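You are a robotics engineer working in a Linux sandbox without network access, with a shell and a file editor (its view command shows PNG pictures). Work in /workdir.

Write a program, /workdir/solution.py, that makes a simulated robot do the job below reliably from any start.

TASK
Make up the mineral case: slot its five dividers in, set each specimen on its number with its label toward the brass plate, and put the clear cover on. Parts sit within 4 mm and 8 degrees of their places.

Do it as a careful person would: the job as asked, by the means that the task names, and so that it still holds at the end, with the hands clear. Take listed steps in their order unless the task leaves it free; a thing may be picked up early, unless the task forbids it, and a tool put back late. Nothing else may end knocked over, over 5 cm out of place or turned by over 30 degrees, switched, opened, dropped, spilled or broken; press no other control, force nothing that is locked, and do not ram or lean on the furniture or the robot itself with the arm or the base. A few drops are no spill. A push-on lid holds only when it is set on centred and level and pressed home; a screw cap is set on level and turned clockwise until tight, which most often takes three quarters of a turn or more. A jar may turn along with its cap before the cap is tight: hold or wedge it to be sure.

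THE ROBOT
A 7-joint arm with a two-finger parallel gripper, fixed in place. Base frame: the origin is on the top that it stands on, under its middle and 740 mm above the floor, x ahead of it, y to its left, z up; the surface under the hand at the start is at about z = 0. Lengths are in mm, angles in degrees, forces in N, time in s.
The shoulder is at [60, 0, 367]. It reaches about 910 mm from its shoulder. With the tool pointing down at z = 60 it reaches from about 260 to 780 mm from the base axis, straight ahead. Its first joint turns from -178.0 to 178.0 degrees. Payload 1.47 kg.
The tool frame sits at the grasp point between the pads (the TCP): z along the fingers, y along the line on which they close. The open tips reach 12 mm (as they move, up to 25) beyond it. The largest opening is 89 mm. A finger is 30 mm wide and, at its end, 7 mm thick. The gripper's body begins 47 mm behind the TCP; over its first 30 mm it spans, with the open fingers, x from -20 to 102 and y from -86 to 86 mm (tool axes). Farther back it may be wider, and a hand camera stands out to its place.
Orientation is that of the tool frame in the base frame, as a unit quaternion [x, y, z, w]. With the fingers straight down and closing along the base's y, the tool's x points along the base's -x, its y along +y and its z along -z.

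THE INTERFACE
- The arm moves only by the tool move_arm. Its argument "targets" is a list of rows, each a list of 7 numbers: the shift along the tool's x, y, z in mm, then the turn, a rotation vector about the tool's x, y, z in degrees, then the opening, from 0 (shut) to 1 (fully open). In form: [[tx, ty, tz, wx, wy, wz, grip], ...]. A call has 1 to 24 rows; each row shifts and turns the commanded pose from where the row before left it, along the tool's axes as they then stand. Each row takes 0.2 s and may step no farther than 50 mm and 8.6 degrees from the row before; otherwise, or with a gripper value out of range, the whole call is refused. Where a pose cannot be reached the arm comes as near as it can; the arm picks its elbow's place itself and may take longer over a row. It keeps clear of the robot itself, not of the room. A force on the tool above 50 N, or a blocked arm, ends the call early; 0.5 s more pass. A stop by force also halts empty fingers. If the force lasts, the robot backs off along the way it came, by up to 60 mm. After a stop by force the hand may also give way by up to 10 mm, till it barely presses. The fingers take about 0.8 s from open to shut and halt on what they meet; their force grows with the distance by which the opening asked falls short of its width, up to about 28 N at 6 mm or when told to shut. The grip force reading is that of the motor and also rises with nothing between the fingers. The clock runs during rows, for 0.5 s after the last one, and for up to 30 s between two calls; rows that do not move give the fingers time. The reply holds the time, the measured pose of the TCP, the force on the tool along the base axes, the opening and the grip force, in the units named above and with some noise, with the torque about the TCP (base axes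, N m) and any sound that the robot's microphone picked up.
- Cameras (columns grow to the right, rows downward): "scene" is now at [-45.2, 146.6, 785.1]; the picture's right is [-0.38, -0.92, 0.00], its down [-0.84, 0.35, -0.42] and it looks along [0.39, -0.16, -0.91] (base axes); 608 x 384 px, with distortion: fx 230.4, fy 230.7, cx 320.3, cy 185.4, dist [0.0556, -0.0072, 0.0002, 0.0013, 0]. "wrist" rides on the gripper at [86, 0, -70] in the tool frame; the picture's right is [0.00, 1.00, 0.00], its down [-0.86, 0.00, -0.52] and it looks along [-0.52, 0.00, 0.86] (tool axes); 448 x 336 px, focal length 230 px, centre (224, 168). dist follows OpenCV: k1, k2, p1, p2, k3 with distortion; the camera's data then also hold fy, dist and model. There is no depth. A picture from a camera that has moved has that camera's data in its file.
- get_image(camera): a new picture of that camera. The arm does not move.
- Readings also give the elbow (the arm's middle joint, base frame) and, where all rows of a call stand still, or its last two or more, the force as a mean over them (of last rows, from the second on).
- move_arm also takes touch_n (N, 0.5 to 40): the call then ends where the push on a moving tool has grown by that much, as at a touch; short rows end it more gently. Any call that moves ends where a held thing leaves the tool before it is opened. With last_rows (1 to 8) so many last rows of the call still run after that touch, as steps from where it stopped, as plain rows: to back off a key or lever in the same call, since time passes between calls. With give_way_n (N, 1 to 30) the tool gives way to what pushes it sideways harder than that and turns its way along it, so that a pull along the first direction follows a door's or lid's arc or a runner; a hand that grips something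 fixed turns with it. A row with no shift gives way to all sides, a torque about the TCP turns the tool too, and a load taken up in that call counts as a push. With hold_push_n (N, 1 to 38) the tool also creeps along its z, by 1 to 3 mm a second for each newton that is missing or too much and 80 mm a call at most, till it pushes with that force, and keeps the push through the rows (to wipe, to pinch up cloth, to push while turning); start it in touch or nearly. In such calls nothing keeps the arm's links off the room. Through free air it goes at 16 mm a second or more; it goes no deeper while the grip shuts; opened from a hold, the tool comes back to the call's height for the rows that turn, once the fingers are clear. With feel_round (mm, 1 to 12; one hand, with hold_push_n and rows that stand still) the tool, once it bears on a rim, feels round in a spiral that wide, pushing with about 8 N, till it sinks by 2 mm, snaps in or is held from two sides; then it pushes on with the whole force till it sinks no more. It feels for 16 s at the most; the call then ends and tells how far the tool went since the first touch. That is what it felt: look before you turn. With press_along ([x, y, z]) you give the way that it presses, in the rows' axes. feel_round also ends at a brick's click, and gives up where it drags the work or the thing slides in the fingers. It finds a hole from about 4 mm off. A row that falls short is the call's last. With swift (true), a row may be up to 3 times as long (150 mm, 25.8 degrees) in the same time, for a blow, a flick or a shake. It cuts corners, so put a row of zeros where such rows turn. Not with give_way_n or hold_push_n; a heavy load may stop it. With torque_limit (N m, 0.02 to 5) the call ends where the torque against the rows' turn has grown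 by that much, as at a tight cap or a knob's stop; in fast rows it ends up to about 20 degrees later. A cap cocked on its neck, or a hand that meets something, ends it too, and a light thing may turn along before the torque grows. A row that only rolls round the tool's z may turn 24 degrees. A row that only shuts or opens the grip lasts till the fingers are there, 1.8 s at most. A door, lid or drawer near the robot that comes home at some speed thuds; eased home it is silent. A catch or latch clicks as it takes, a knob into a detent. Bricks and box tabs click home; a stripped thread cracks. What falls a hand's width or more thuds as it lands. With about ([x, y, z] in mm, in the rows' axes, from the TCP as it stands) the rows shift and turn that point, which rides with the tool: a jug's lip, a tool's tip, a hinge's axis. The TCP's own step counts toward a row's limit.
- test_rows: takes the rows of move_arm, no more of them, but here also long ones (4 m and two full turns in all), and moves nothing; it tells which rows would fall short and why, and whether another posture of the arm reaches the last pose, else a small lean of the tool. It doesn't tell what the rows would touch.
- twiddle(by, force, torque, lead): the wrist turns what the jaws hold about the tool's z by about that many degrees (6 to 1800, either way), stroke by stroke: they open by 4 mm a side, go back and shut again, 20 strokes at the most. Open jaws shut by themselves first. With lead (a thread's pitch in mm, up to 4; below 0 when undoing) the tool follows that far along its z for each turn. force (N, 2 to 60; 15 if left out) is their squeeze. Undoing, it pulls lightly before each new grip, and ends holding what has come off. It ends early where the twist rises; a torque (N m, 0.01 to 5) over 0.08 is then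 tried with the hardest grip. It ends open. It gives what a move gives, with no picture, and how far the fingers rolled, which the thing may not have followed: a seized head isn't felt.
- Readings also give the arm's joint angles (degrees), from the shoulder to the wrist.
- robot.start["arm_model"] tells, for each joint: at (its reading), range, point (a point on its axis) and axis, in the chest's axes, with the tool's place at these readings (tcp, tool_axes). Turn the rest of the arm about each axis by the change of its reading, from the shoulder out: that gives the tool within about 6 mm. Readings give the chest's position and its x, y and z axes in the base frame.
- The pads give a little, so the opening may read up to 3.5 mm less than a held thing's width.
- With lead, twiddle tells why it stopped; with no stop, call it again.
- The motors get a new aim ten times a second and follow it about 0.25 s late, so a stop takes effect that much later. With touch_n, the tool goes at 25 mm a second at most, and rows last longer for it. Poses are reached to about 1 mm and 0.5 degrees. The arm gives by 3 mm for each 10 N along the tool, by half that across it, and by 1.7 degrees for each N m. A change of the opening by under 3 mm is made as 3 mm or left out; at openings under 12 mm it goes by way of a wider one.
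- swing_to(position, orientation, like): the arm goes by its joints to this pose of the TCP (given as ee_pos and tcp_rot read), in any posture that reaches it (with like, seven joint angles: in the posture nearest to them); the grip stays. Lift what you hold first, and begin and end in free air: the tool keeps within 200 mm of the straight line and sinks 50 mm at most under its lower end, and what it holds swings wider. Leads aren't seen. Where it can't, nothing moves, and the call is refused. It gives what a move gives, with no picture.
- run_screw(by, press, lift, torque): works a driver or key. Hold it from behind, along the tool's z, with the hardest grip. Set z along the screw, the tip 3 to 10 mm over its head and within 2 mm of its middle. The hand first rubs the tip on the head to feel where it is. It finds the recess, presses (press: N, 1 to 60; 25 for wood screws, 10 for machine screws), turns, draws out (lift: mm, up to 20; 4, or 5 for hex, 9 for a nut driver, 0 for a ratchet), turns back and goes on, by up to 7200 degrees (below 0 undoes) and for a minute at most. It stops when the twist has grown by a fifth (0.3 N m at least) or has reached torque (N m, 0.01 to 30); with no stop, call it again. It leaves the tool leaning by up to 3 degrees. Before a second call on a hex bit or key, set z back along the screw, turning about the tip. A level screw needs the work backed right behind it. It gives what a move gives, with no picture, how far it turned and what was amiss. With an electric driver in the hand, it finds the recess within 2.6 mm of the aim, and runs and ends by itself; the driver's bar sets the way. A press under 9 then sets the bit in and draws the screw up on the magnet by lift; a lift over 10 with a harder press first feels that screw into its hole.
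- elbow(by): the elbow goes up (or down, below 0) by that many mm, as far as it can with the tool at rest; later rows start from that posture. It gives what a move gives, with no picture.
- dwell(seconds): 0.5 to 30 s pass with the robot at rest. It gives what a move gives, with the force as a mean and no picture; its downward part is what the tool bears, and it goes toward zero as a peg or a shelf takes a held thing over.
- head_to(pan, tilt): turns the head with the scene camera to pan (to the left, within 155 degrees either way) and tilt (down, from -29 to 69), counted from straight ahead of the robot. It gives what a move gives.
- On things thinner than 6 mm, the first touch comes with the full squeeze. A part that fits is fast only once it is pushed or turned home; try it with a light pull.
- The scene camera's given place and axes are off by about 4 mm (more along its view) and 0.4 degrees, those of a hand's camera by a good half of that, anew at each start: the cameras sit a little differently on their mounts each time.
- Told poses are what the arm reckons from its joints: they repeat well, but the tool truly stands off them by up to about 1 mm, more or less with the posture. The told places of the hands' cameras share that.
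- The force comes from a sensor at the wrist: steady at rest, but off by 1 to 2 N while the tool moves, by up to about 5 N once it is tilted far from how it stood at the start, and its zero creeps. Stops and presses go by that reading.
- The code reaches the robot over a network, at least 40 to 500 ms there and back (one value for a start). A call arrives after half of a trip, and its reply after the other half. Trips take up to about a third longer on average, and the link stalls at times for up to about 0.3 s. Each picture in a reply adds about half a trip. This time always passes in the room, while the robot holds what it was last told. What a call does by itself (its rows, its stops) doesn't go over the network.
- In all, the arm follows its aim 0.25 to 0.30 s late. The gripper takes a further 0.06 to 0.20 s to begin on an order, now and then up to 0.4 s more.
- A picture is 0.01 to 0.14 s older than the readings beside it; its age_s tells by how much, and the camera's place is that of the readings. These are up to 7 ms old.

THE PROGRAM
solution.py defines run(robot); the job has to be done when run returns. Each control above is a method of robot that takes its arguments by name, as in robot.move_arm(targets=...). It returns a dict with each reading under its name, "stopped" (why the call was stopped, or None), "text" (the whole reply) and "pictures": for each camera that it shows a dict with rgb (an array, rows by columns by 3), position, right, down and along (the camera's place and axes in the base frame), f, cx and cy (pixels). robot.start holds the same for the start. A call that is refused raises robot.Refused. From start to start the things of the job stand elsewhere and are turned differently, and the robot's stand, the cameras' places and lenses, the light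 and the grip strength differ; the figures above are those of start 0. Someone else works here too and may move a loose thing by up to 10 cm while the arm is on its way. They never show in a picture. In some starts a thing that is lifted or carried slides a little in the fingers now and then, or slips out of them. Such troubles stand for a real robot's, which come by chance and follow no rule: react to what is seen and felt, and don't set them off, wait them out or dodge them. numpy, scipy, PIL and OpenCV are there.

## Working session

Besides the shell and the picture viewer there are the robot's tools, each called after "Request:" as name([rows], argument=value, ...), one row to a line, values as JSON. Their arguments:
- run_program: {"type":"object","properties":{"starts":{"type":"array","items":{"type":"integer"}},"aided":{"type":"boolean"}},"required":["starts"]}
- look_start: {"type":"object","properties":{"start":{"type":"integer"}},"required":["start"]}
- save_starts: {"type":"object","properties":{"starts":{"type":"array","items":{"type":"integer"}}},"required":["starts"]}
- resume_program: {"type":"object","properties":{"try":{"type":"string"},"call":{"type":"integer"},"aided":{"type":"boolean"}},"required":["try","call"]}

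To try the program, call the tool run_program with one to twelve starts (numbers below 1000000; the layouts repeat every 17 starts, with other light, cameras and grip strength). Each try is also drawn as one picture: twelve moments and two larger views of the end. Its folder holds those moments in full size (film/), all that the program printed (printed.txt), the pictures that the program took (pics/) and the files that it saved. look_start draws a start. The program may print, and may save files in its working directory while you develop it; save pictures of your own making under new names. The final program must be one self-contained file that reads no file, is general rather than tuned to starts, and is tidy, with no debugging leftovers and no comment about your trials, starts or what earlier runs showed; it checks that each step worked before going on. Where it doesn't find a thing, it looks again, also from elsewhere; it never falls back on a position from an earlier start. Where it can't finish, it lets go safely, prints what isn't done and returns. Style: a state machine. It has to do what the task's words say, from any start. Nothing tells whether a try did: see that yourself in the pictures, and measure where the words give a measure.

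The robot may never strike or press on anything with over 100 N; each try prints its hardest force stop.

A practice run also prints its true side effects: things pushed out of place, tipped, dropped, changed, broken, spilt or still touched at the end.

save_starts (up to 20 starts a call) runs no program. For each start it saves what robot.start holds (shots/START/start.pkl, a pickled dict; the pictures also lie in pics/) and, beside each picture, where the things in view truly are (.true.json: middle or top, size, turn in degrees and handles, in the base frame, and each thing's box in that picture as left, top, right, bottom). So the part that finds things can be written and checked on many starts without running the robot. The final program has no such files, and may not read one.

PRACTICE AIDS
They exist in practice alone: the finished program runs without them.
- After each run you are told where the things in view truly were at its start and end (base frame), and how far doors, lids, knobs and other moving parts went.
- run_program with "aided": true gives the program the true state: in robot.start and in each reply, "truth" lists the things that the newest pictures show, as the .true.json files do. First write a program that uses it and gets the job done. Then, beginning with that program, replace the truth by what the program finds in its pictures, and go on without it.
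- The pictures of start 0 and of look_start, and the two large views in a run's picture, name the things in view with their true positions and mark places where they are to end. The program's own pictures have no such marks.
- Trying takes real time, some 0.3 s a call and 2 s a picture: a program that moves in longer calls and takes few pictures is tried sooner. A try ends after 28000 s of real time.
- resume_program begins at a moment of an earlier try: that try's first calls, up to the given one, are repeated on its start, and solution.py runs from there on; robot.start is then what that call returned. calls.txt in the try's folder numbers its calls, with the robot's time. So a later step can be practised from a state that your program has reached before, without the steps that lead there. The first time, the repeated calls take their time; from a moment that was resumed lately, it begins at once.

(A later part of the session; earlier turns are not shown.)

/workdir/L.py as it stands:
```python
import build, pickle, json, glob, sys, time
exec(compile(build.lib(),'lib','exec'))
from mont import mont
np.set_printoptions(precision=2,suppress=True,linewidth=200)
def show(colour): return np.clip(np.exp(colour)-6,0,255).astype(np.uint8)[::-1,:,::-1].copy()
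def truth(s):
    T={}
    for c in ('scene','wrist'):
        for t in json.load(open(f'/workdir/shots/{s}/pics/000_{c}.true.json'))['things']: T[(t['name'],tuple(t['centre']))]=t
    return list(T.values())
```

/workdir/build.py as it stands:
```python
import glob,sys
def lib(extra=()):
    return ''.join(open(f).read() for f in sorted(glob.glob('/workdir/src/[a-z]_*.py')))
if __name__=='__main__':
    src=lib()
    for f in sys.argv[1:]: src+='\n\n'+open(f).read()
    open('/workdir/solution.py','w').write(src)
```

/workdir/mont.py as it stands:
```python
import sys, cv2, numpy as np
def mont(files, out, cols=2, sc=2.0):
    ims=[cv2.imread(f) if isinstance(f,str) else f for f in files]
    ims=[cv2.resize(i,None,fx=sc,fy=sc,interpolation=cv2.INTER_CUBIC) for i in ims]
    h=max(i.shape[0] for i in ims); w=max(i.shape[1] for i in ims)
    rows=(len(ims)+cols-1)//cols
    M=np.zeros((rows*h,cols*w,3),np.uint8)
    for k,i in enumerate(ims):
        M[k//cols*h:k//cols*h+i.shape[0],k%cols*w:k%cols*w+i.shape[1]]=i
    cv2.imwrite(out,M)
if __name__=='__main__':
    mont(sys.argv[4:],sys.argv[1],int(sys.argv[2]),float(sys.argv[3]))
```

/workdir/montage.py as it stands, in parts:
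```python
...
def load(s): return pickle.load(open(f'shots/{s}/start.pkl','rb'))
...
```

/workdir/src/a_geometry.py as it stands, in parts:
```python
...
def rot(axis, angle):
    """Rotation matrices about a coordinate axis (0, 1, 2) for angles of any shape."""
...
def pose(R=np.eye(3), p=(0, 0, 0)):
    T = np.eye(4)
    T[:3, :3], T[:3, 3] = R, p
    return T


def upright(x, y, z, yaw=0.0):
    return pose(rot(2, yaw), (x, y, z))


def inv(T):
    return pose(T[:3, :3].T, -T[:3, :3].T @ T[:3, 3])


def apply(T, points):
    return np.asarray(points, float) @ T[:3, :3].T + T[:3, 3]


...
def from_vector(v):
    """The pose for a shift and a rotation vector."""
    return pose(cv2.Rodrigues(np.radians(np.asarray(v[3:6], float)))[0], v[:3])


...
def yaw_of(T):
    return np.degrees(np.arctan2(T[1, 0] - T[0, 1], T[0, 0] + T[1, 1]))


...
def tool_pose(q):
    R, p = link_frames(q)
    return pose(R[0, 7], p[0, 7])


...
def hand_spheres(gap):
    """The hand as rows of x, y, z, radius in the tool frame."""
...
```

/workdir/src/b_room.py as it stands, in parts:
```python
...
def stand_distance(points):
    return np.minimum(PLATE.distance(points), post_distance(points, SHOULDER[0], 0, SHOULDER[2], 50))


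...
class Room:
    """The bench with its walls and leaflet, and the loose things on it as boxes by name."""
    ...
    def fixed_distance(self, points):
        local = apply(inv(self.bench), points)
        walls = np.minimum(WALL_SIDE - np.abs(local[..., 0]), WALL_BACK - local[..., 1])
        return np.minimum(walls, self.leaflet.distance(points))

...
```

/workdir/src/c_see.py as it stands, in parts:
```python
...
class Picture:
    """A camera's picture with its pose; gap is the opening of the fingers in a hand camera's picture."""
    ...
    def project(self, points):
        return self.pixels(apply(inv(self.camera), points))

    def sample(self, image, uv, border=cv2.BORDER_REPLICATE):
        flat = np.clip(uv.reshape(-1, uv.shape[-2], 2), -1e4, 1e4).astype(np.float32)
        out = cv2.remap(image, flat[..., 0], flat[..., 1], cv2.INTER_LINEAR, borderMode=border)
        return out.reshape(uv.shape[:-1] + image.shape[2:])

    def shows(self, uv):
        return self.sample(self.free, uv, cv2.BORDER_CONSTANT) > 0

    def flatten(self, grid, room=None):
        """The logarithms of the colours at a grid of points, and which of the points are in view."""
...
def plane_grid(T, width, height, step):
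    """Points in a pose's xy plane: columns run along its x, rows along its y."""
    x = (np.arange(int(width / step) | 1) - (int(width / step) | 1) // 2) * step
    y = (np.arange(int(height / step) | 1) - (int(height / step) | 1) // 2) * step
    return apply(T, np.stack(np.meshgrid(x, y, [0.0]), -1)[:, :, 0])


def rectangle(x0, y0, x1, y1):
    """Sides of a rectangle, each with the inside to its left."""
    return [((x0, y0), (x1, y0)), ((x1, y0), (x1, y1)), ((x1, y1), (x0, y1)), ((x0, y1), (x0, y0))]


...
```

```bash
cd /workdir; grep -E "NONE|refused|stopped|no free" runs/011*/log.txt | grep -v side | cut -c1-170
```

```text
runs/011_start34/log.txt:case swing refused: it found no way there; nothing moved [ -60.1  -24.4   55.   169.5 -135.8  -26.9  156. ]
runs/011_start34/log.txt:case swing refused: it found no way there; nothing moved [ -57.4  -21.5   49.2  169.9 -137.9  -25.4  135. ]
runs/011_start34/log.txt:case swing refused: it found no way there; nothing moved [ -56.4  -18.7   45.2  169.5 -139.9  -24.6  114. ]
runs/011_start34/log.txt:case NONE 3
runs/011_start36/log.txt:gypsum specimen NONE 0
runs/011_start36/log.txt:gypsum specimen NONE 0
runs/011_start36/log.txt:feldspar specimen swing refused: it found no way there; nothing moved [ -57.6   16.3   79.7  170.1  -32.1   25.6 -138. ]
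runs/011_start36/log.txt:feldspar specimen NONE 1
runs/011_start37/log.txt:calcite specimen NONE 0
runs/011_start38/log.txt:quartz specimen NONE 0
runs/011_start39/log.txt:gypsum specimen swing refused: it found no way there; nothing moved [ -88.4   13.4   80.4  169.8  -30.4   26.6 -150. ]
runs/011_start39/log.txt:gypsum specimen swing refused: it found no way there; nothing moved [-30.5 -13.3  47.4 178.   32.5  29.4  -9. ]
runs/011_start39/log.txt:gypsum specimen swing refused: it found no way there; nothing moved [ -29.8    5.9   56.2  168.2  149.8   -9.8 -117. ]
runs/011_start39/log.txt:gypsum specimen NONE 3
runs/011_start39/log.txt:topaz specimen NONE 0
runs/011_start40/log.txt:case swing refused: it found no way there; nothing moved [ -63.1  -25.7   68.7  167.2 -122.4  -30.3  111. ]
runs/011_start40/log.txt:case swing refused: it found no way there; nothing moved [ -60.4  -25.6   69.8  165.9 -125.8  -29.2  138. ]
runs/011_start40/log.txt:case swing refused: it found no way there; nothing moved [ -61.1  -27.7   73.3  164.6 -126.6  -30.3  162. ]
runs/011_start40/log.txt:fluorite specimen swing refused: it found no way there; nothing moved [ 55.6  25.7   6.5 155.9 -13.3 -31.7  -6. ]
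runs/011_start40/log.txt:fluorite specimen swing refused: it found no way there; nothing moved [ 86.4  25.8  -6.5 155.7  15.4 -31.4   6. ]
runs/011_start40/log.txt:feldspar specimen NONE 0
runs/011_start41/log.txt:corundum specimen NONE 0
runs/011_start42/log.txt:feldspar specimen NONE 0
runs/011_start42/log.txt:calcite specimen swing stopped: the force on the tool passed its limit at 50 N (the readings are from after the stop); the commanded pose is now 
runs/011_start42/log.txt:calcite specimen NONE 1
```

```bash
cd /workdir; grep -B2 -A2 "passed its limit" runs/011_start42/trace.txt | cut -c1-220; grep calcite runs/011_start42/log.txt | tail -c 300; cat > t1.py <<'E'
from L import *
D=pickle.load(open('runs/011_start42/pics.pkl','rb')); room=Room(D['B']); print(D['B'][:3,3],yaw_of(D['B']))
rec=pickle.load(open('runs/011_start42/rec.pkl','rb'))
for i,(n,kw,o) in enumerate(rec):
    if o.get('stopped'):
        print(o['text'][-420:]); q=np.array(o['joint angles']); T=tool_pose(q); S=hand_spheres(89); P=apply(T,S[:,:3])
        for nm,d in (('fixed',room.fixed_distance(P)),('stand',stand_distance(P))):
            d=d-S[:,3]; print(nm,d.min(),S[d.argmin()],P[d.argmin()])
        print(kw, rec[i-2][2]['joint angles'])
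ims=[show(Picture(p['pic'],gap=89).flatten(plane_grid(D['B'],1400,1000,2.4))[0]) for p in D['pics'] if p['tag']=='survey']
for im in ims:
    for w,h,v in ((1200,798,-21),(900,340,0)):
        c=np.array(im.shape[1::-1])/2; cv2.rectangle(im,np.int32(c+np.array([-w/2,-h/2-v])/2.4),np.int32(c+np.array([w/2,h/2-v])/2.4),(0,0,255),1)
mont(ims,'view/a.png',3,1)
E
python3 t1.py
```

```text
108 swing_to 179.3 [-158.1, -177.7, 158.8] q [-107, -1, -32, 148, -2, 55, 89] F [0.0, 0.0, 0.3] [-0.01, 0.0, -0.03] gap 88.9 0.1  
109 swing_to 181.8 [-168.6, -150.0, 166.5] q [-147, -10, -4, 156, 8, 48, 19] F [5.6, 2.1, -2.0] [-0.07, 0.01, -0.17] gap 88.9 0.0  
110 swing_to 183.1 [-170.6, -147.8, 149.2] q [-146, -8, -5, 158, 8, 42, 18] F [0.0, -0.1, 0.2] [0.01, 0.0, -0.02] gap 88.9 0.0 the force on the tool passed its limit at 50 N (the readings are from after the stop); the 
 8 0.8 0.0s [-109.2   19.9  -24.5  141.5  -12.    47.1  156. ]
calcite specimen swing stopped: the force on the tool passed its limit at 50 N (the readings are from after the stop); the commanded pose is now the measured one [-153.4    8.    -2.   158.5   11.2   28.1    9. ]
calcite specimen NONE 1
[ 308. -272.   -9.] -166.5
rque: [0.01, 0.0, -0.02]
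finger_gap: 88.9
grasp_force: 0.0
joint angles: [-146.2, -7.6, -4.7, 157.8, 7.6, 42.1, 17.7]
elbow: [47.2, -4.2, 664.0]
chest position: [-0.1, -0.0, 367.0]
chest axes: [[1.0, 0.0, 0.0], [0.0, 1.0, 0.0], [0.0, 0.0, 1.0]]
stops so far: 1, the hardest at 50 N
stopped: the force on the tool passed its limit at 50 N (the readings are from after the stop); the commanded pose is now the measured one
fixed 27.290527822756644 [ 97.   0. -84.  24.] [-283.73 -157.75  208.23]
stand 47.07821513387033 [-11.5  48.    8.5   3.5] [-161.73  -98.72  142.94]
{'position': [-172.9815555295079, -115.64843166382352, 76.93489846355399], 'like': [-153.43442544622224, 8.013418940001229, -1.9811580868531629, 158.53934687587136, 11.207893433768486, 28.080280174206507, 9.0], 'orientation': [-0.043246217459636076, 0.9905012255519767, 0.00569347253976865, 0.13040196020729405]} [-107.3, -0.9, -32.5, 147.6, -2.5, 54.6, 89.3]
```

View /workdir/view/a.png

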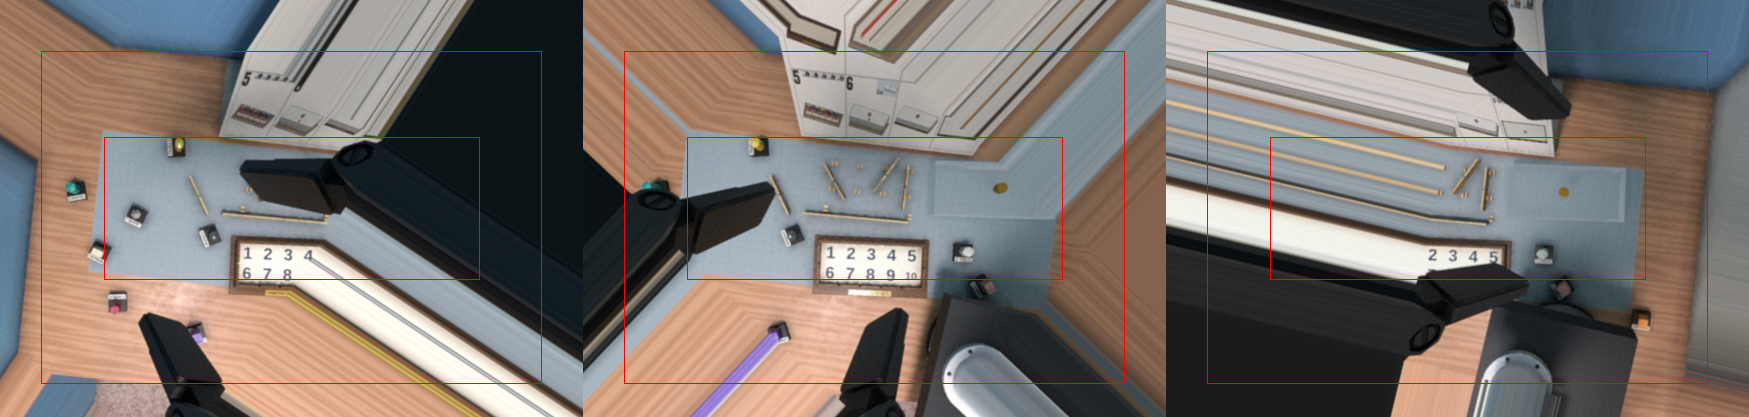

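```bash
cd /workdir
cat >> L.py <<'E'
def runs(): return sorted(glob.glob('/workdir/runs/*/pics.pkl'))[3:] if 0 else [f for f in sorted(glob.glob('/workdir/runs/*/pics.pkl')) if int(f.split('/')[-2][:3])>=9]
def load(f): return pickle.load(open(f,'rb'))
def name(f): return f.split('start')[1].split('/')[0]
E
cat > t2.py <<'E'
from L import *
def digits(P,C,pitch=48.):
    out={}
    for k in range(10):
        c=np.array([(k%5-2)*pitch,(0.5-k//5)*pitch,0])
        for it in range(2):
            g=plane_grid(C@pose(p=c),38,38,0.4); uv=P.project(g)
            if not P.shows(uv).all(): break
            I=np.exp(P.sample(P.light,uv)); bg=cv2.morphologyEx(I,cv2.MORPH_CLOSE,np.ones((25,25)))
            ink=1-I/bg; top=np.percentile(ink,92); w=np.clip((ink/top-.3)/.4,0,1)
            m=(g*w[...,None]).sum((0,1))/w.sum(); c=apply(inv(C),m)
        else: out[k]=P.project(m[None])[0]
    return out
RES={}
for f in runs():
    D=load(f); t=D['known']['mineral case']; C=upright(*t['centre'][:2],t['foot_top_z'][0]+6,t['yaw'])@pose(p=(0,6,0))
    Ps=[Picture(p['pic'],gap=p['gap']) for p in D['pics'] if p['tag']=='case']
    obs=[digits(P,C) for P in Ps]
    base=np.array([[(k%5-2)*48,(0.5-k//5)*48,0] for k in range(10)],float)
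    def res(x):
        M=from_vector(x[:6]); pts=apply(C,base+np.c_[x[7:27].reshape(10,2),np.full(10,x[6])]); r=[]
        for i,(P,o) in enumerate(zip(Ps,obs)):
            P.camera=P.told@M; ks=list(o); 
            if ks: r.append(((P.project(pts[ks]+x[27+3*i:30+3*i])-np.array([o[k] for k in ks]))/0.15).ravel())
        return np.concatenate(r+[x[:3]/2.5,x[3:6]/.25,x[27:]/.3])
    s=least_squares(res,np.zeros(27+3*len(Ps)),loss='soft_l1'); x=s.x
    n=2*sum(map(len,obs)); pts=base+np.c_[x[7:27].reshape(10,2),np.full(10,x[6])]
    cov=np.sqrt(np.diag(np.linalg.inv(s.jac.T@s.jac)))
    print(name(f),[len(o) for o in obs],'rms %.2f'%(0.15*np.sqrt((s.fun[:n]**2).mean())),x[:7],'sd',cov[:7],'shift',np.abs(x[27:]).max().round(2))
    RES[f]=(from_vector(x[:6]),C,pts,x[27:].reshape(-1,3))
    q=pts[:,:2]-pts[:,:2].mean(0); a=np.arctan2((q[:,1]*q[:,0]).sum(),(q[:,0]**2).sum()); q=q@rot(2,np.degrees(a))[:2,:2]; print('    ',np.degrees(a).round(2),pts.mean(0),(q-base[:,:2]).T.ravel().round(1))
pickle.dump(RES,open('cal.pkl','wb'))
E
python3 t2.py
```

```text
35 [10, 9, 9, 10] rms 1.16 [-0.74  0.19  0.14  0.19 -0.11  0.02 -0.61] sd [0.6  0.69 2.49 0.14 0.16 0.24 1.51] shift 0.48
     -0.15 [-0.33 -2.48 -0.61] [ 1.7  0.7  0.7 -0.2 -2.5  1.2  1.  -0.3 -1.1 -1.2 -0.1  0.8  1.5  1.   2.  -1.4  1.2 -1.3 -0.6 -3. ]
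34 [10, 9, 10] rms 0.86 [ 2.26  0.47  0.11  0.03 -0.42 -0.06  2.01] sd [0.94 0.62 2.49 0.13 0.24 0.26 5.03] shift 0.55
     0.26 [-0.28 -0.92  2.01] [ 2.8  1.2  0.7 -0.5 -3.2  1.3  1.3 -0.5 -1.5 -1.7 -1.1 -0.4  0.2 -0.4  0.2 -1.9  4.   0.5  0.9 -2. ]
36 [9, 9, 9, 9] rms 1.42 [-0.84 -0.75 -0.03 -0.05 -0.27 -0.12 -0.42] sd [0.76 0.7  2.49 0.13 0.2  0.28 1.3 ] shift 0.44
     0.11 [-0.36 -1.78 -0.42] [ 0.3 -0.   0.7  0.8 -0.7 -0.8 -0.2  0.  -0.4  0.2  0.6  0.9  1.5  0.8  1.2  0.8 -2.4 -1.8 -0.1 -1.5]
37 [10, 9, 10, 9] rms 1.12 [ 1.56  8.31  0.95  1.87 -0.16 -1.31  3.1 ] sd [0.75 0.99 2.77 0.22 0.26 0.72 2.03] shift 2.96
     1.13 [ 0.19 -3.47  3.1 ] [ 3.1  1.4  0.3 -1.5 -3.7  1.7  1.7 -1.  -2.5  0.5  1.3  1.5  1.8  1.5  1.1 -2.6 -2.  -1.5  1.2 -2.4]
38 [10, 10, 9, 9] rms 1.35 [-0.59  2.14  0.47  0.03 -0.19 -0.22  1.81] sd [0.6  0.8  2.56 0.16 0.17 0.33 1.13] shift 1.15
     0.29 [ 0.08 -0.99  1.81] [ 0.3 -0.2  0.6  0.6 -1.  -0.9  0.3 -0.3 -0.2  0.8 -0.4  0.2  1.1  0.8  1.5 -0.7  1.7 -2.3 -0.1 -1.8]
39 [9, 9, 9, 9] rms 1.32 [-0.97  0.97  0.18  0.03  0.06  0.05  0.71] sd [0.66 0.67 2.5  0.13 0.17 0.24 1.41] shift 0.6
     -0.39 [ 0.75 -1.62  0.71] [ 2.   0.6  0.4 -0.7 -3.2  1.8  2.2 -0.2 -1.2 -1.7 -0.9 -0.   1.   1.   1.9 -1.4  2.4 -0.6  0.4 -3.7]
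40 [10, 9, 10, 9] rms 0.55 [ 2.    2.56  0.25  0.45 -0.22 -0.04  1.01] sd [0.56 0.76 2.51 0.16 0.14 0.25 4.35] shift 0.39
     0.49 [-0.39 -1.09  1.01] [ 1.7  0.6  0.7  0.  -1.8  0.4  0.  -1.  -1.3  0.6  0.2  0.4  0.7 -0.2  0.2 -3.3  2.7  0.4  1.3 -2.3]
41 [10, 9, 9, 9] rms 1.13 [-0.81 -0.94  0.18 -0.09 -0.13  0.13  0.18] sd [0.64 0.77 2.5  0.15 0.16 0.28 1.76] shift 1.25
     -0.23 [-0.46 -1.21  0.18] [ 1.5  0.4  0.4 -0.3 -2.6  1.1  0.4 -0.1 -0.7 -0.3 -0.8  0.2  1.5  1.4  2.7 -1.8  2.8 -1.3 -0.5 -4.2]
42 [10, 10, 8, 9] rms 1.36 [-0.44  2.48  0.72  0.06  0.2  -0.07  1.6 ] sd [0.72 0.78 2.65 0.16 0.18 0.25 1.43] shift 2.3
     -0.08 [-0.42 -1.67  1.6 ] [ 0.1 -0.2  0.6  0.5 -1.2 -0.3  1.  -0.2 -0.2 -0.1 -0.5  1.1  2.1  1.9  1.8 -1.6 -0.2 -0.2  0.2 -4.4]
```

```bash
cd /workdir && ls -la && wc -l src/*.py && cat build.py
```

```text
total 120
drwxr-xr-x  8 agent agent  4096 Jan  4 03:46 .
drwxr-xr-x 22 root  root   4096 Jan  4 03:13 ..
-rw-r--r--  1 agent agent   740 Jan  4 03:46 L.py
-rw-r--r--  1 agent agent   265 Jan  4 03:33 build.py
-rw-r--r--  1 agent agent  6938 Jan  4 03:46 cal.pkl
-rw-r--r--  1 agent agent  2369 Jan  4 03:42 collect.py
-rw-r--r--  1 agent agent  1121 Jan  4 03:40 devwrap.py
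-rw-r--r--  1 agent agent   667 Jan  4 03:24 kin_check.py
-rw-r--r--  1 agent agent   584 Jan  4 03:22 mont.py
-rw-r--r--  1 agent agent   863 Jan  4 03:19 montage.py
drwxr-xr-x  2 agent agent  4096 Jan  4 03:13 pics
drwxr-xr-x 20 agent agent  4096 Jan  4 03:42 runs
drwxr-xr-x 39 agent agent  4096 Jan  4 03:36 shots
-rw-r--r--  1 agent agent 29523 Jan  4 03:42 solution.py
drwxr-xr-x  3 agent agent  4096 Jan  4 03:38 src
drwxr-xr-x  3 agent agent  4096 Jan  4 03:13 start0
-rw-r--r--  1 agent agent   918 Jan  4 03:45 t1.py
-rw-r--r--  1 agent agent  1950 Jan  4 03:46 t2.py
-rw-r--r--  1 agent agent   831 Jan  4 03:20 tab.py
drwxr-xr-x  2 agent agent  4096 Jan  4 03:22 view
-rw-r--r--  1 agent agent   514 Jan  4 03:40 x.py
  191 src/a_geometry.py
  185 src/b_room.py
  126 src/c_see.py
   32 src/dev.py
   63 src/kin.py
   83 src/m_arm.py
  680 total
import glob,sys
def lib(extra=()):
    return ''.join(open(f).read() for f in sorted(glob.glob('/workdir/src/[a-z]_*.py')))
if __name__=='__main__':
    src=lib()
    for f in sys.argv[1:]: src+='\n\n'+open(f).read()
    open('/workdir/solution.py','w').write(src)
```

```bash
cd /workdir && cat src/a_geometry.py src/b_room.py
```

```text
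import cv2
import numpy as np
from scipy import ndimage
from scipy.optimize import least_squares, linear_sum_assignment
from scipy.spatial.transform import Rotation

# ---------------------------------------------------------------- geometry


def rot(axis, angle):
    """Rotation matrices about a coordinate axis (0, 1, 2) for angles of any shape."""
    a = np.radians(np.asarray(angle, float))
    i, j = (axis + 1) % 3, (axis + 2) % 3
    m = np.zeros(a.shape + (3, 3))
    m[..., axis, axis] = 1
    m[..., i, i] = m[..., j, j] = np.cos(a)
    m[..., j, i] = np.sin(a)
    m[..., i, j] = -np.sin(a)
    return m


def pose(R=np.eye(3), p=(0, 0, 0)):
    T = np.eye(4)
    T[:3, :3], T[:3, 3] = R, p
    return T


def upright(x, y, z, yaw=0.0):
    return pose(rot(2, yaw), (x, y, z))


def inv(T):
    return pose(T[:3, :3].T, -T[:3, :3].T @ T[:3, 3])


def apply(T, points):
    return np.asarray(points, float) @ T[:3, :3].T + T[:3, 3]


def shifted(T, offset):
    """The pose moved along the base axes."""
    return pose(T[:3, :3], T[:3, 3] + offset)


def raised(T, height):
    return shifted(T, (0, 0, height))


def from_vector(v):
    """The pose for a shift and a rotation vector."""
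    return pose(cv2.Rodrigues(np.radians(np.asarray(v[3:6], float)))[0], v[:3])


def turn_of(T):
    return Rotation.from_matrix(T[:3, :3]).as_rotvec(degrees=True)


def between(A, B, share):
    """The pose at this share of the straight way from A to B."""
    step = inv(A) @ B
    return A @ from_vector(share * np.r_[step[:3, 3], turn_of(step)])


def yaw_of(T):
    return np.degrees(np.arctan2(T[1, 0] - T[0, 1], T[0, 0] + T[1, 1]))


def tilt_of(T):
    return np.degrees(np.arccos(np.clip(T[2, 2], -1, 1)))


def apart(A, B):
    """Level distance between two poses."""
    return np.linalg.norm(A[:2, 3] - B[:2, 3])


def wrap(angle, period=360):
    return (np.asarray(angle) + period / 2) % period - period / 2


def unit(v):
    return v / np.linalg.norm(v, axis=-1, keepdims=True)


def tool_down(yaw, lean=0.0):
    """Fingers down, closing along the turned y; a lean tips them towards the camera's side."""
    return rot(2, yaw) @ np.diag([-1.0, 1, -1]) @ rot(1, lean)


# ---------------------------------------------------------------- the arm

SHOULDER = np.array([60.0, 0, 367])
JOINT_AXES = (2, 1, 2, 1, 2, 1, 2)
LINKS = np.array([[0, 0, 0], [0, 0, 293], [52.5, 0, 0], [-77.5, 0, 342.5], [0, 0, 0], [-76, 0, 97], [0, 0, 149.8]])
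LIMITS = np.array([[-175, 175], [-116, 118], [-175, 175], [-3, 181], [-175, 175], [-95, 178], [-175, 175]], float)
FLANGE_TO_TOOL = np.diag([-1.0, -1, 1])
FULL_OPENING = 89.0
CAMERA_IN_TOOL = pose(np.array([[0, -0.8565, -0.5162], [1, 0, 0], [0, -0.5162, 0.8565]]), (86, 0, -70))


def link_frames(q):
    """Axes and origins of the seven joints and of the tool, for rows of joint angles."""
    q = np.atleast_2d(q)
    R, p = np.tile(np.eye(3), (len(q), 1, 1)), np.tile(SHOULDER, (len(q), 1))
    axes, origins = [], []
    for k in range(7):
        R = R @ rot(JOINT_AXES[k], q[:, k])
        axes.append(R)
        origins.append(p)
        p = p + R @ LINKS[k]
    return np.stack(axes + [R @ FLANGE_TO_TOOL], 1), np.stack(origins + [p], 1)


def tool_pose(q):
    R, p = link_frames(q)
    return pose(R[0, 7], p[0, 7])


def postures(T, step=3.0):
    """All postures that reach a tool pose, sampled over the last joint's angle."""
    q7 = np.arange(-171, 171.1, step)
    R6 = T[:3, :3] @ FLANGE_TO_TOOL @ rot(2, -q7)
    reach = T[:3, 3] - R6 @ (LINKS[5] + LINKS[6]) - SHOULDER
    upper, fore = LINKS[1] + LINKS[2], LINKS[3]
    bend = ((reach ** 2).sum(1) - upper @ upper - fore @ fore) / (2 * np.linalg.norm(upper) * np.linalg.norm(fore))
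    q4 = np.degrees(np.arccos(np.clip(bend, -1, 1)) + np.arctan2(upper[0], upper[2]) - np.arctan2(fore[0], fore[2]))
    reach4 = rot(1, -q4) @ upper + fore
    reach6 = np.einsum('nji,nj->ni', R6, reach)
    sin5 = -reach6[:, 1] / reach4[:, 0]
    ok = (np.abs(bend) < 1) & (np.abs(sin5) < 1)
    q7, R6, q4, reach4, reach6, sin5 = (v[ok] for v in (q7, R6, q4, reach4, reach6, sin5))
    found = []
    for q5 in (np.degrees(np.arcsin(sin5)), wrap(180 - np.degrees(np.arcsin(sin5)))):
        q6 = wrap(np.degrees(np.arctan2(reach4[:, 0] * np.cos(np.radians(q5)), reach4[:, 2])
                             - np.arctan2(reach6[:, 0], reach6[:, 2])))
        R3 = R6 @ rot(1, -q6) @ rot(2, -q5) @ rot(1, -q4)
        q1 = np.degrees(np.arctan2(R3[:, 1, 2], R3[:, 0, 2]))
        q2 = np.degrees(np.arccos(np.clip(R3[:, 2, 2], -1, 1)))
        q3 = np.degrees(np.arctan2(R3[:, 2, 1], -R3[:, 2, 0]))
        found.append(np.stack([q1, q2, q3, q4, q5, q6, q7], 1))
        found.append(np.stack([wrap(q1 + 180), -q2, wrap(q3 + 180), q4, q5, q6, q7], 1))
    q = np.concatenate(found)
    return q[((q > LIMITS[:, 0] + 3) & (q < LIMITS[:, 1] - 3)).all(1)]


def follow(q, T):
    """The postures nearest to the rows of q that reach T, and which of them do."""
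    q = np.array(np.atleast_2d(q), float)
    for _ in range(12):
        R, p = link_frames(q)
        turn = Rotation.from_matrix(T[:3, :3] @ R[:, 7].transpose(0, 2, 1)).as_rotvec()
        error = np.hstack([(T[:3, 3] - p[:, 7]) / 300, turn])
        size = np.linalg.norm(error, axis=1, keepdims=True)
        if size.max() < 2e-4:
            break
        axes = np.stack([R[:, k, :, JOINT_AXES[k]] for k in range(7)], 1)
        J = np.concatenate([np.cross(axes, p[:, 7:] - p[:, :7]) / 300, axes], 2)
        error *= np.minimum(1, 0.25 / (size + 1e-9))
        q += np.degrees(J @ np.linalg.solve(J.transpose(0, 2, 1) @ J + 1e-3 * np.eye(6), error[..., None]))[..., 0]
    return q, size[:, 0] < 2e-3


def strain(q):
    """How awkward postures are: near a joint's end, stretched out, or with the elbow off to a side."""
    room = np.minimum(q - LIMITS[:, 0], LIMITS[:, 1] - q)
    cost = (np.maximum(0, 14 - room) ** 2).sum(1) / 40 + np.maximum(0, 55 - q[:, 3]) ** 2 / 150
    return cost + (q[:, 2] / 60) ** 2 + (q[:, 4] / 70) ** 2 + np.maximum(0, -q[:, 1] - 25) / 10


def tip_reach(gap):
    """How far the fingertips stand beyond the TCP at an opening."""
    return float(np.interp(gap, (0, 18, 30, 45, 67, 89), (24.2, 25, 24.8, 23.4, 19.2, 12)))


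def hand_spheres(gap):
    """The hand as rows of x, y, z, radius in the tool frame."""
    half, tip = gap / 2, tip_reach(gap)
    finger = [(x, half + 3.5, tip - back, 3.5) for x in (-11.5, -4, 4, 11.5) for back in (3.5, 10)]
    finger += [(x, half + 7, tip - back, 7) for x in (-8, 8) for back in (19, 31, 43)]
    finger += [(0, half + 9, tip - 54, 14), (0, min(half + 40, 72), tip - 68, 12), (0, 26, -74, 30), (0, 20, -110, 36)]
    finger = np.array(finger, float)
    rest = [(0, 0, -155, 40), (-38, 0, -106, 24), (97, 0, -84, 24), (60, 0, -110, 14)]
    return np.vstack([finger, finger * (1, -1, 1, 1), rest])


# Rows of link, x, y, z, radius; those from ARM_NEAR_HAND on can meet the robot's own column.
ARM_SPHERES = np.array([
    (1, 0, 0, 130, 58), (1, 0, 0, 220, 58), (3, 0, 35, 0, 60), (3, 0, -35, 0, 60), (3, -65, 0, 80, 58),
    (3, -77, 0, 165, 52), (4, 0, 35, -90, 46), (4, 0, -35, -90, 46), (5, 0, 40, 0, 45), (5, 0, -40, 0, 45),
    (5, 0, 0, 0, 45), (5, -76, 0, 0, 46), (5, -76, 0, 50, 44)], float)
ARM_NEAR_HAND = 5


# ---------------------------------------------------------------- keeping clear of things

OWN_MARGIN = 17.0       # what the arm keeps from the robot's own stand
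ROOM_MARGIN = 12.0      # ... and from the walls and the leaflet
WALL_SIDE, WALL_BACK, BENCH_FRONT = 600.0, 378.0, -420.0    # from the middle of the mat
LEAFLET_FOOT, LEAFLET_WIDTH, LEAFLET_SLOPE, LEAFLET_LENGTH = 178.0, 400.0, 55.0, 305.0


class Box:
    def __init__(self, T, low, high):
        low, high = np.asarray(low, float), np.asarray(high, float)
        self.T, self.half = T @ pose(p=(low + high) / 2), (high - low) / 2

    def distance(self, points):
        d = np.abs((points - self.T[:3, 3]) @ self.T[:3, :3]) - self.half
        return np.linalg.norm(np.maximum(d, 0), axis=-1) + np.minimum(d.max(-1), 0)

    def hides(self, eye, points):
        """Which points lie behind the box as seen from the eye."""
        back = inv(self.T)
        start = apply(back, eye)
        ray = apply(back, points) - start
        ray = np.where(np.abs(ray) < 1e-6, 1e-6, ray)
        a, b = (-self.half - start) / ray, (self.half - start) / ray
        enter, leave = np.minimum(a, b).max(-1), np.maximum(a, b).min(-1)
        return (enter < leave) & (enter < 1) & (leave > 0)


PLATE = Box(np.eye(4), (-135, -135, 70), (135, 195, 100))
COLUMN = Box(np.eye(4), (10, -55, 100), (110, 55, 420))


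def post_distance(points, x, y, top, radius):
    above = np.maximum(points[..., 2] - top, 0)
    return np.sqrt((points[..., 0] - x) ** 2 + (points[..., 1] - y) ** 2 + above ** 2) - radius


def stand_distance(points):
    return np.minimum(PLATE.distance(points), post_distance(points, SHOULDER[0], 0, SHOULDER[2], 50))


def pole_distance(points):
    return post_distance(points, -100, 160, 850, 32)


class Room:
    """The bench with its walls and leaflet, and the loose things on it as boxes by name."""

    def __init__(self, bench):
        self.bench = bench
        self.things = {}

    @property
    def table(self):
        return self.bench[2, 3]

    @property
    def leaflet(self):
        foot = self.bench @ pose(rot(0, LEAFLET_SLOPE), (0, LEAFLET_FOOT, 0))
        return Box(foot, (-LEAFLET_WIDTH / 2, 0, -200), (LEAFLET_WIDTH / 2, LEAFLET_LENGTH, 0))

    def fixed_distance(self, points):
        local = apply(inv(self.bench), points)
        walls = np.minimum(WALL_SIDE - np.abs(local[..., 0]), WALL_BACK - local[..., 1])
        return np.minimum(walls, self.leaflet.distance(points))

    def things_distance(self, points, ignore=()):
        nearest = np.full(points.shape[:-1], 200.0)
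        low = points[..., 2] < self.table + 170
        close = points[low]
        if len(close):
            best = np.full(len(close), 200.0)
            centre, spread = (close.max(0) + close.min(0)) / 2, np.linalg.norm(np.ptp(close, axis=0)) / 2
            for name, box in self.things.items():
                if name not in ignore and box.distance(centre) < spread + 70:
                    best = np.minimum(best, box.distance(close))
            nearest[low] = best
        return nearest

    def hand_clearance(self, R, p, gap, margin, ignore=(), load=None):
        """Room to spare around the hand and its load at tool poses; margin is asked from loose things."""
        spheres = hand_spheres(gap)
        points = np.einsum('nij,mj->nmi', R, spheres[:, :3]) + p[:, None]
        spare = np.minimum(np.minimum(stand_distance(points), pole_distance(points)) - OWN_MARGIN,
                           self.fixed_distance(points) - ROOM_MARGIN)
        loose = np.minimum(self.things_distance(points, ignore), points[..., 2] - self.table)
        spare = (np.minimum(spare, loose - margin) - spheres[:, 3]).min(1)
        if load is not None:
            points = np.einsum('nij,mj->nmi', R, load) + p[:, None]
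            loose = np.minimum(self.things_distance(points, ignore), points[..., 2] - self.table)
            hard = np.minimum(stand_distance(points), self.fixed_distance(points))
            spare = np.minimum(spare, np.minimum(loose - margin, hard - min(margin, 3)).min(1))
        return spare

    def clearance_at(self, T, gap, margin, ignore=(), load=None):
        return self.hand_clearance(T[None, :3, :3], T[None, :3, 3], gap, margin, ignore, load)[0]

    def arm_clearance(self, q):
        R, p = link_frames(q)
        link = ARM_SPHERES[:, 0].astype(int)
        points = np.einsum('nmij,mj->nmi', R[:, link], ARM_SPHERES[:, 1:4]) + p[:, link]
        spare = np.minimum(self.fixed_distance(points) - ROOM_MARGIN, points[..., 2] - self.table - 80)
        spare = np.minimum(spare, pole_distance(points) - OWN_MARGIN)
        near = points[:, ARM_NEAR_HAND:]
        spare[:, ARM_NEAR_HAND:] = np.minimum(spare[:, ARM_NEAR_HAND:], stand_distance(near) - OWN_MARGIN)
        return (spare - ARM_SPHERES[:, 4]).min(1)

    def hidden(self, eye, points):
        return PLATE.hides(eye, points) | COLUMN.hides(eye, points) | self.leaflet.hides(eye, points)

    def posture(self, poses, near=None):
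        """The easiest posture for the first pose from which the others are reached too: (cost, angles) or None."""
        q = postures(poses[0])
        if not len(q):
            return None
        cost = strain(q) + (0 if near is None else np.abs(q - near).sum(1) / 250)
        best = np.argsort(cost)[:90]
        q, cost = q[best], cost[best]
        spare = self.arm_clearance(q)
        q, cost, spare = q[spare > 0], cost[spare > 0], spare[spare > 0]
        if not len(q):
            return None
        now = q
        for T in poses[1:]:
            now, reached = follow(now, T)
            reached &= ((now > LIMITS[:, 0] + 2) & (now < LIMITS[:, 1] - 2)).all(1)
            spare = np.minimum(spare, np.where(reached, self.arm_clearance(now), -1))
            cost = np.maximum(cost, strain(now))
        cost = np.where(spare > 0, cost + np.maximum(0, 20 - spare) / 8, np.inf)
        best = np.argmin(cost)
        return (cost[best], q[best]) if np.isfinite(cost[best]) else None

    def way_is_clear(self, way, gap, load):
        """Whether the straight legs in the joints between these postures are free and keep a load upright.

        Only near the two ends may the arm be as close to things as it is there.
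        """
        legs = [np.linspace(a, b, int(np.abs(b - a).max() / 2.0) + 3) for a, b in zip(way, way[1:])]
        q = np.concatenate(legs)
        R, p = (frames[:, 7] for frames in link_frames(q))
        if load is not None and (R[:, 2] @ R[[0, -1], 2].T).max(1).min() < np.cos(np.radians(12)):
            return False
        for leg in np.split(p, np.cumsum([len(leg) for leg in legs])[:-1]):
            astray = np.linalg.norm(leg - np.linspace(leg[0], leg[-1], len(leg)), axis=1).max()
            if astray > 150 or leg[:, 2].min() < min(leg[0, 2], leg[-1, 2]) - 35:
                return False
        travel = np.r_[0, np.cumsum(np.linalg.norm(np.diff(p, axis=0), axis=1))]

        def enough(spare, wanted):
            leaving = min(spare[0], wanted) - 1.5 + travel / 8
            arriving = min(spare[-1], wanted) - 1.5 + (travel[-1] - travel) / 8
            return (spare >= np.minimum(np.minimum(leaving, arriving), wanted)).all()

        return enough(self.arm_clearance(q), 10) and enough(self.hand_clearance(R, p, gap, 8, load=load), 6)

    def route(self, start, goal, gap, load=None):
        """Postures to pass on the way from start to goal, the goal included; None if no way is found."""
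        if self.way_is_clear([start, goal], gap, load):
            return [goal]
        A, B = tool_pose(start), tool_pose(goal)
        rng = np.random.default_rng(0)
        patterns = ((0.5,), (0.0,), (1.0,), (0.3, 0.7), (0.0, 1.0), (0.0, 0.5, 1.0), (0.2, 0.4, 0.6, 0.8))
        for trial in range(420):
            spread, way = 20 + 0.7 * trial, [start]
            for share in patterns[trial % len(patterns)]:
                q = start + share * (goal - start)
                T = tool_pose(q)
                if load is not None:
                    up = T[:3, :3] @ (A[2, :3] + share * (B[2, :3] - A[2, :3]))
                    T[:3, :3] = Rotation.align_vectors([(0, 0, 1)], [up])[0].as_matrix() @ T[:3, :3]
                place = A[:3, 3] + share * (B[:3, 3] - A[:3, 3])
                to_middle = apply(self.bench, (0, -40, 0))[:2] - place[:2]
                outward = unit(place[:2] - SHOULDER[:2]) * max(0, 340 - np.linalg.norm(place[:2] - SHOULDER[:2]))
                pull = rng.random() * np.clip(outward + 0.5 * rng.random() * to_middle, -2 * spread, 2 * spread)
                T[:3, 3] = place + np.r_[pull + rng.normal(0, spread / 4, 2), rng.random() * spread]
                q, reached = follow(q + rng.normal(0, spread / 12, 7), T)
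                if not reached[0] or (q < LIMITS[:, 0] + 3).any() or (q > LIMITS[:, 1] - 3).any():
                    break
                way.append(q[0])
            else:
                if self.way_is_clear(way + [goal], gap, load):
                    return way[1:] + [goal]
        return None
```

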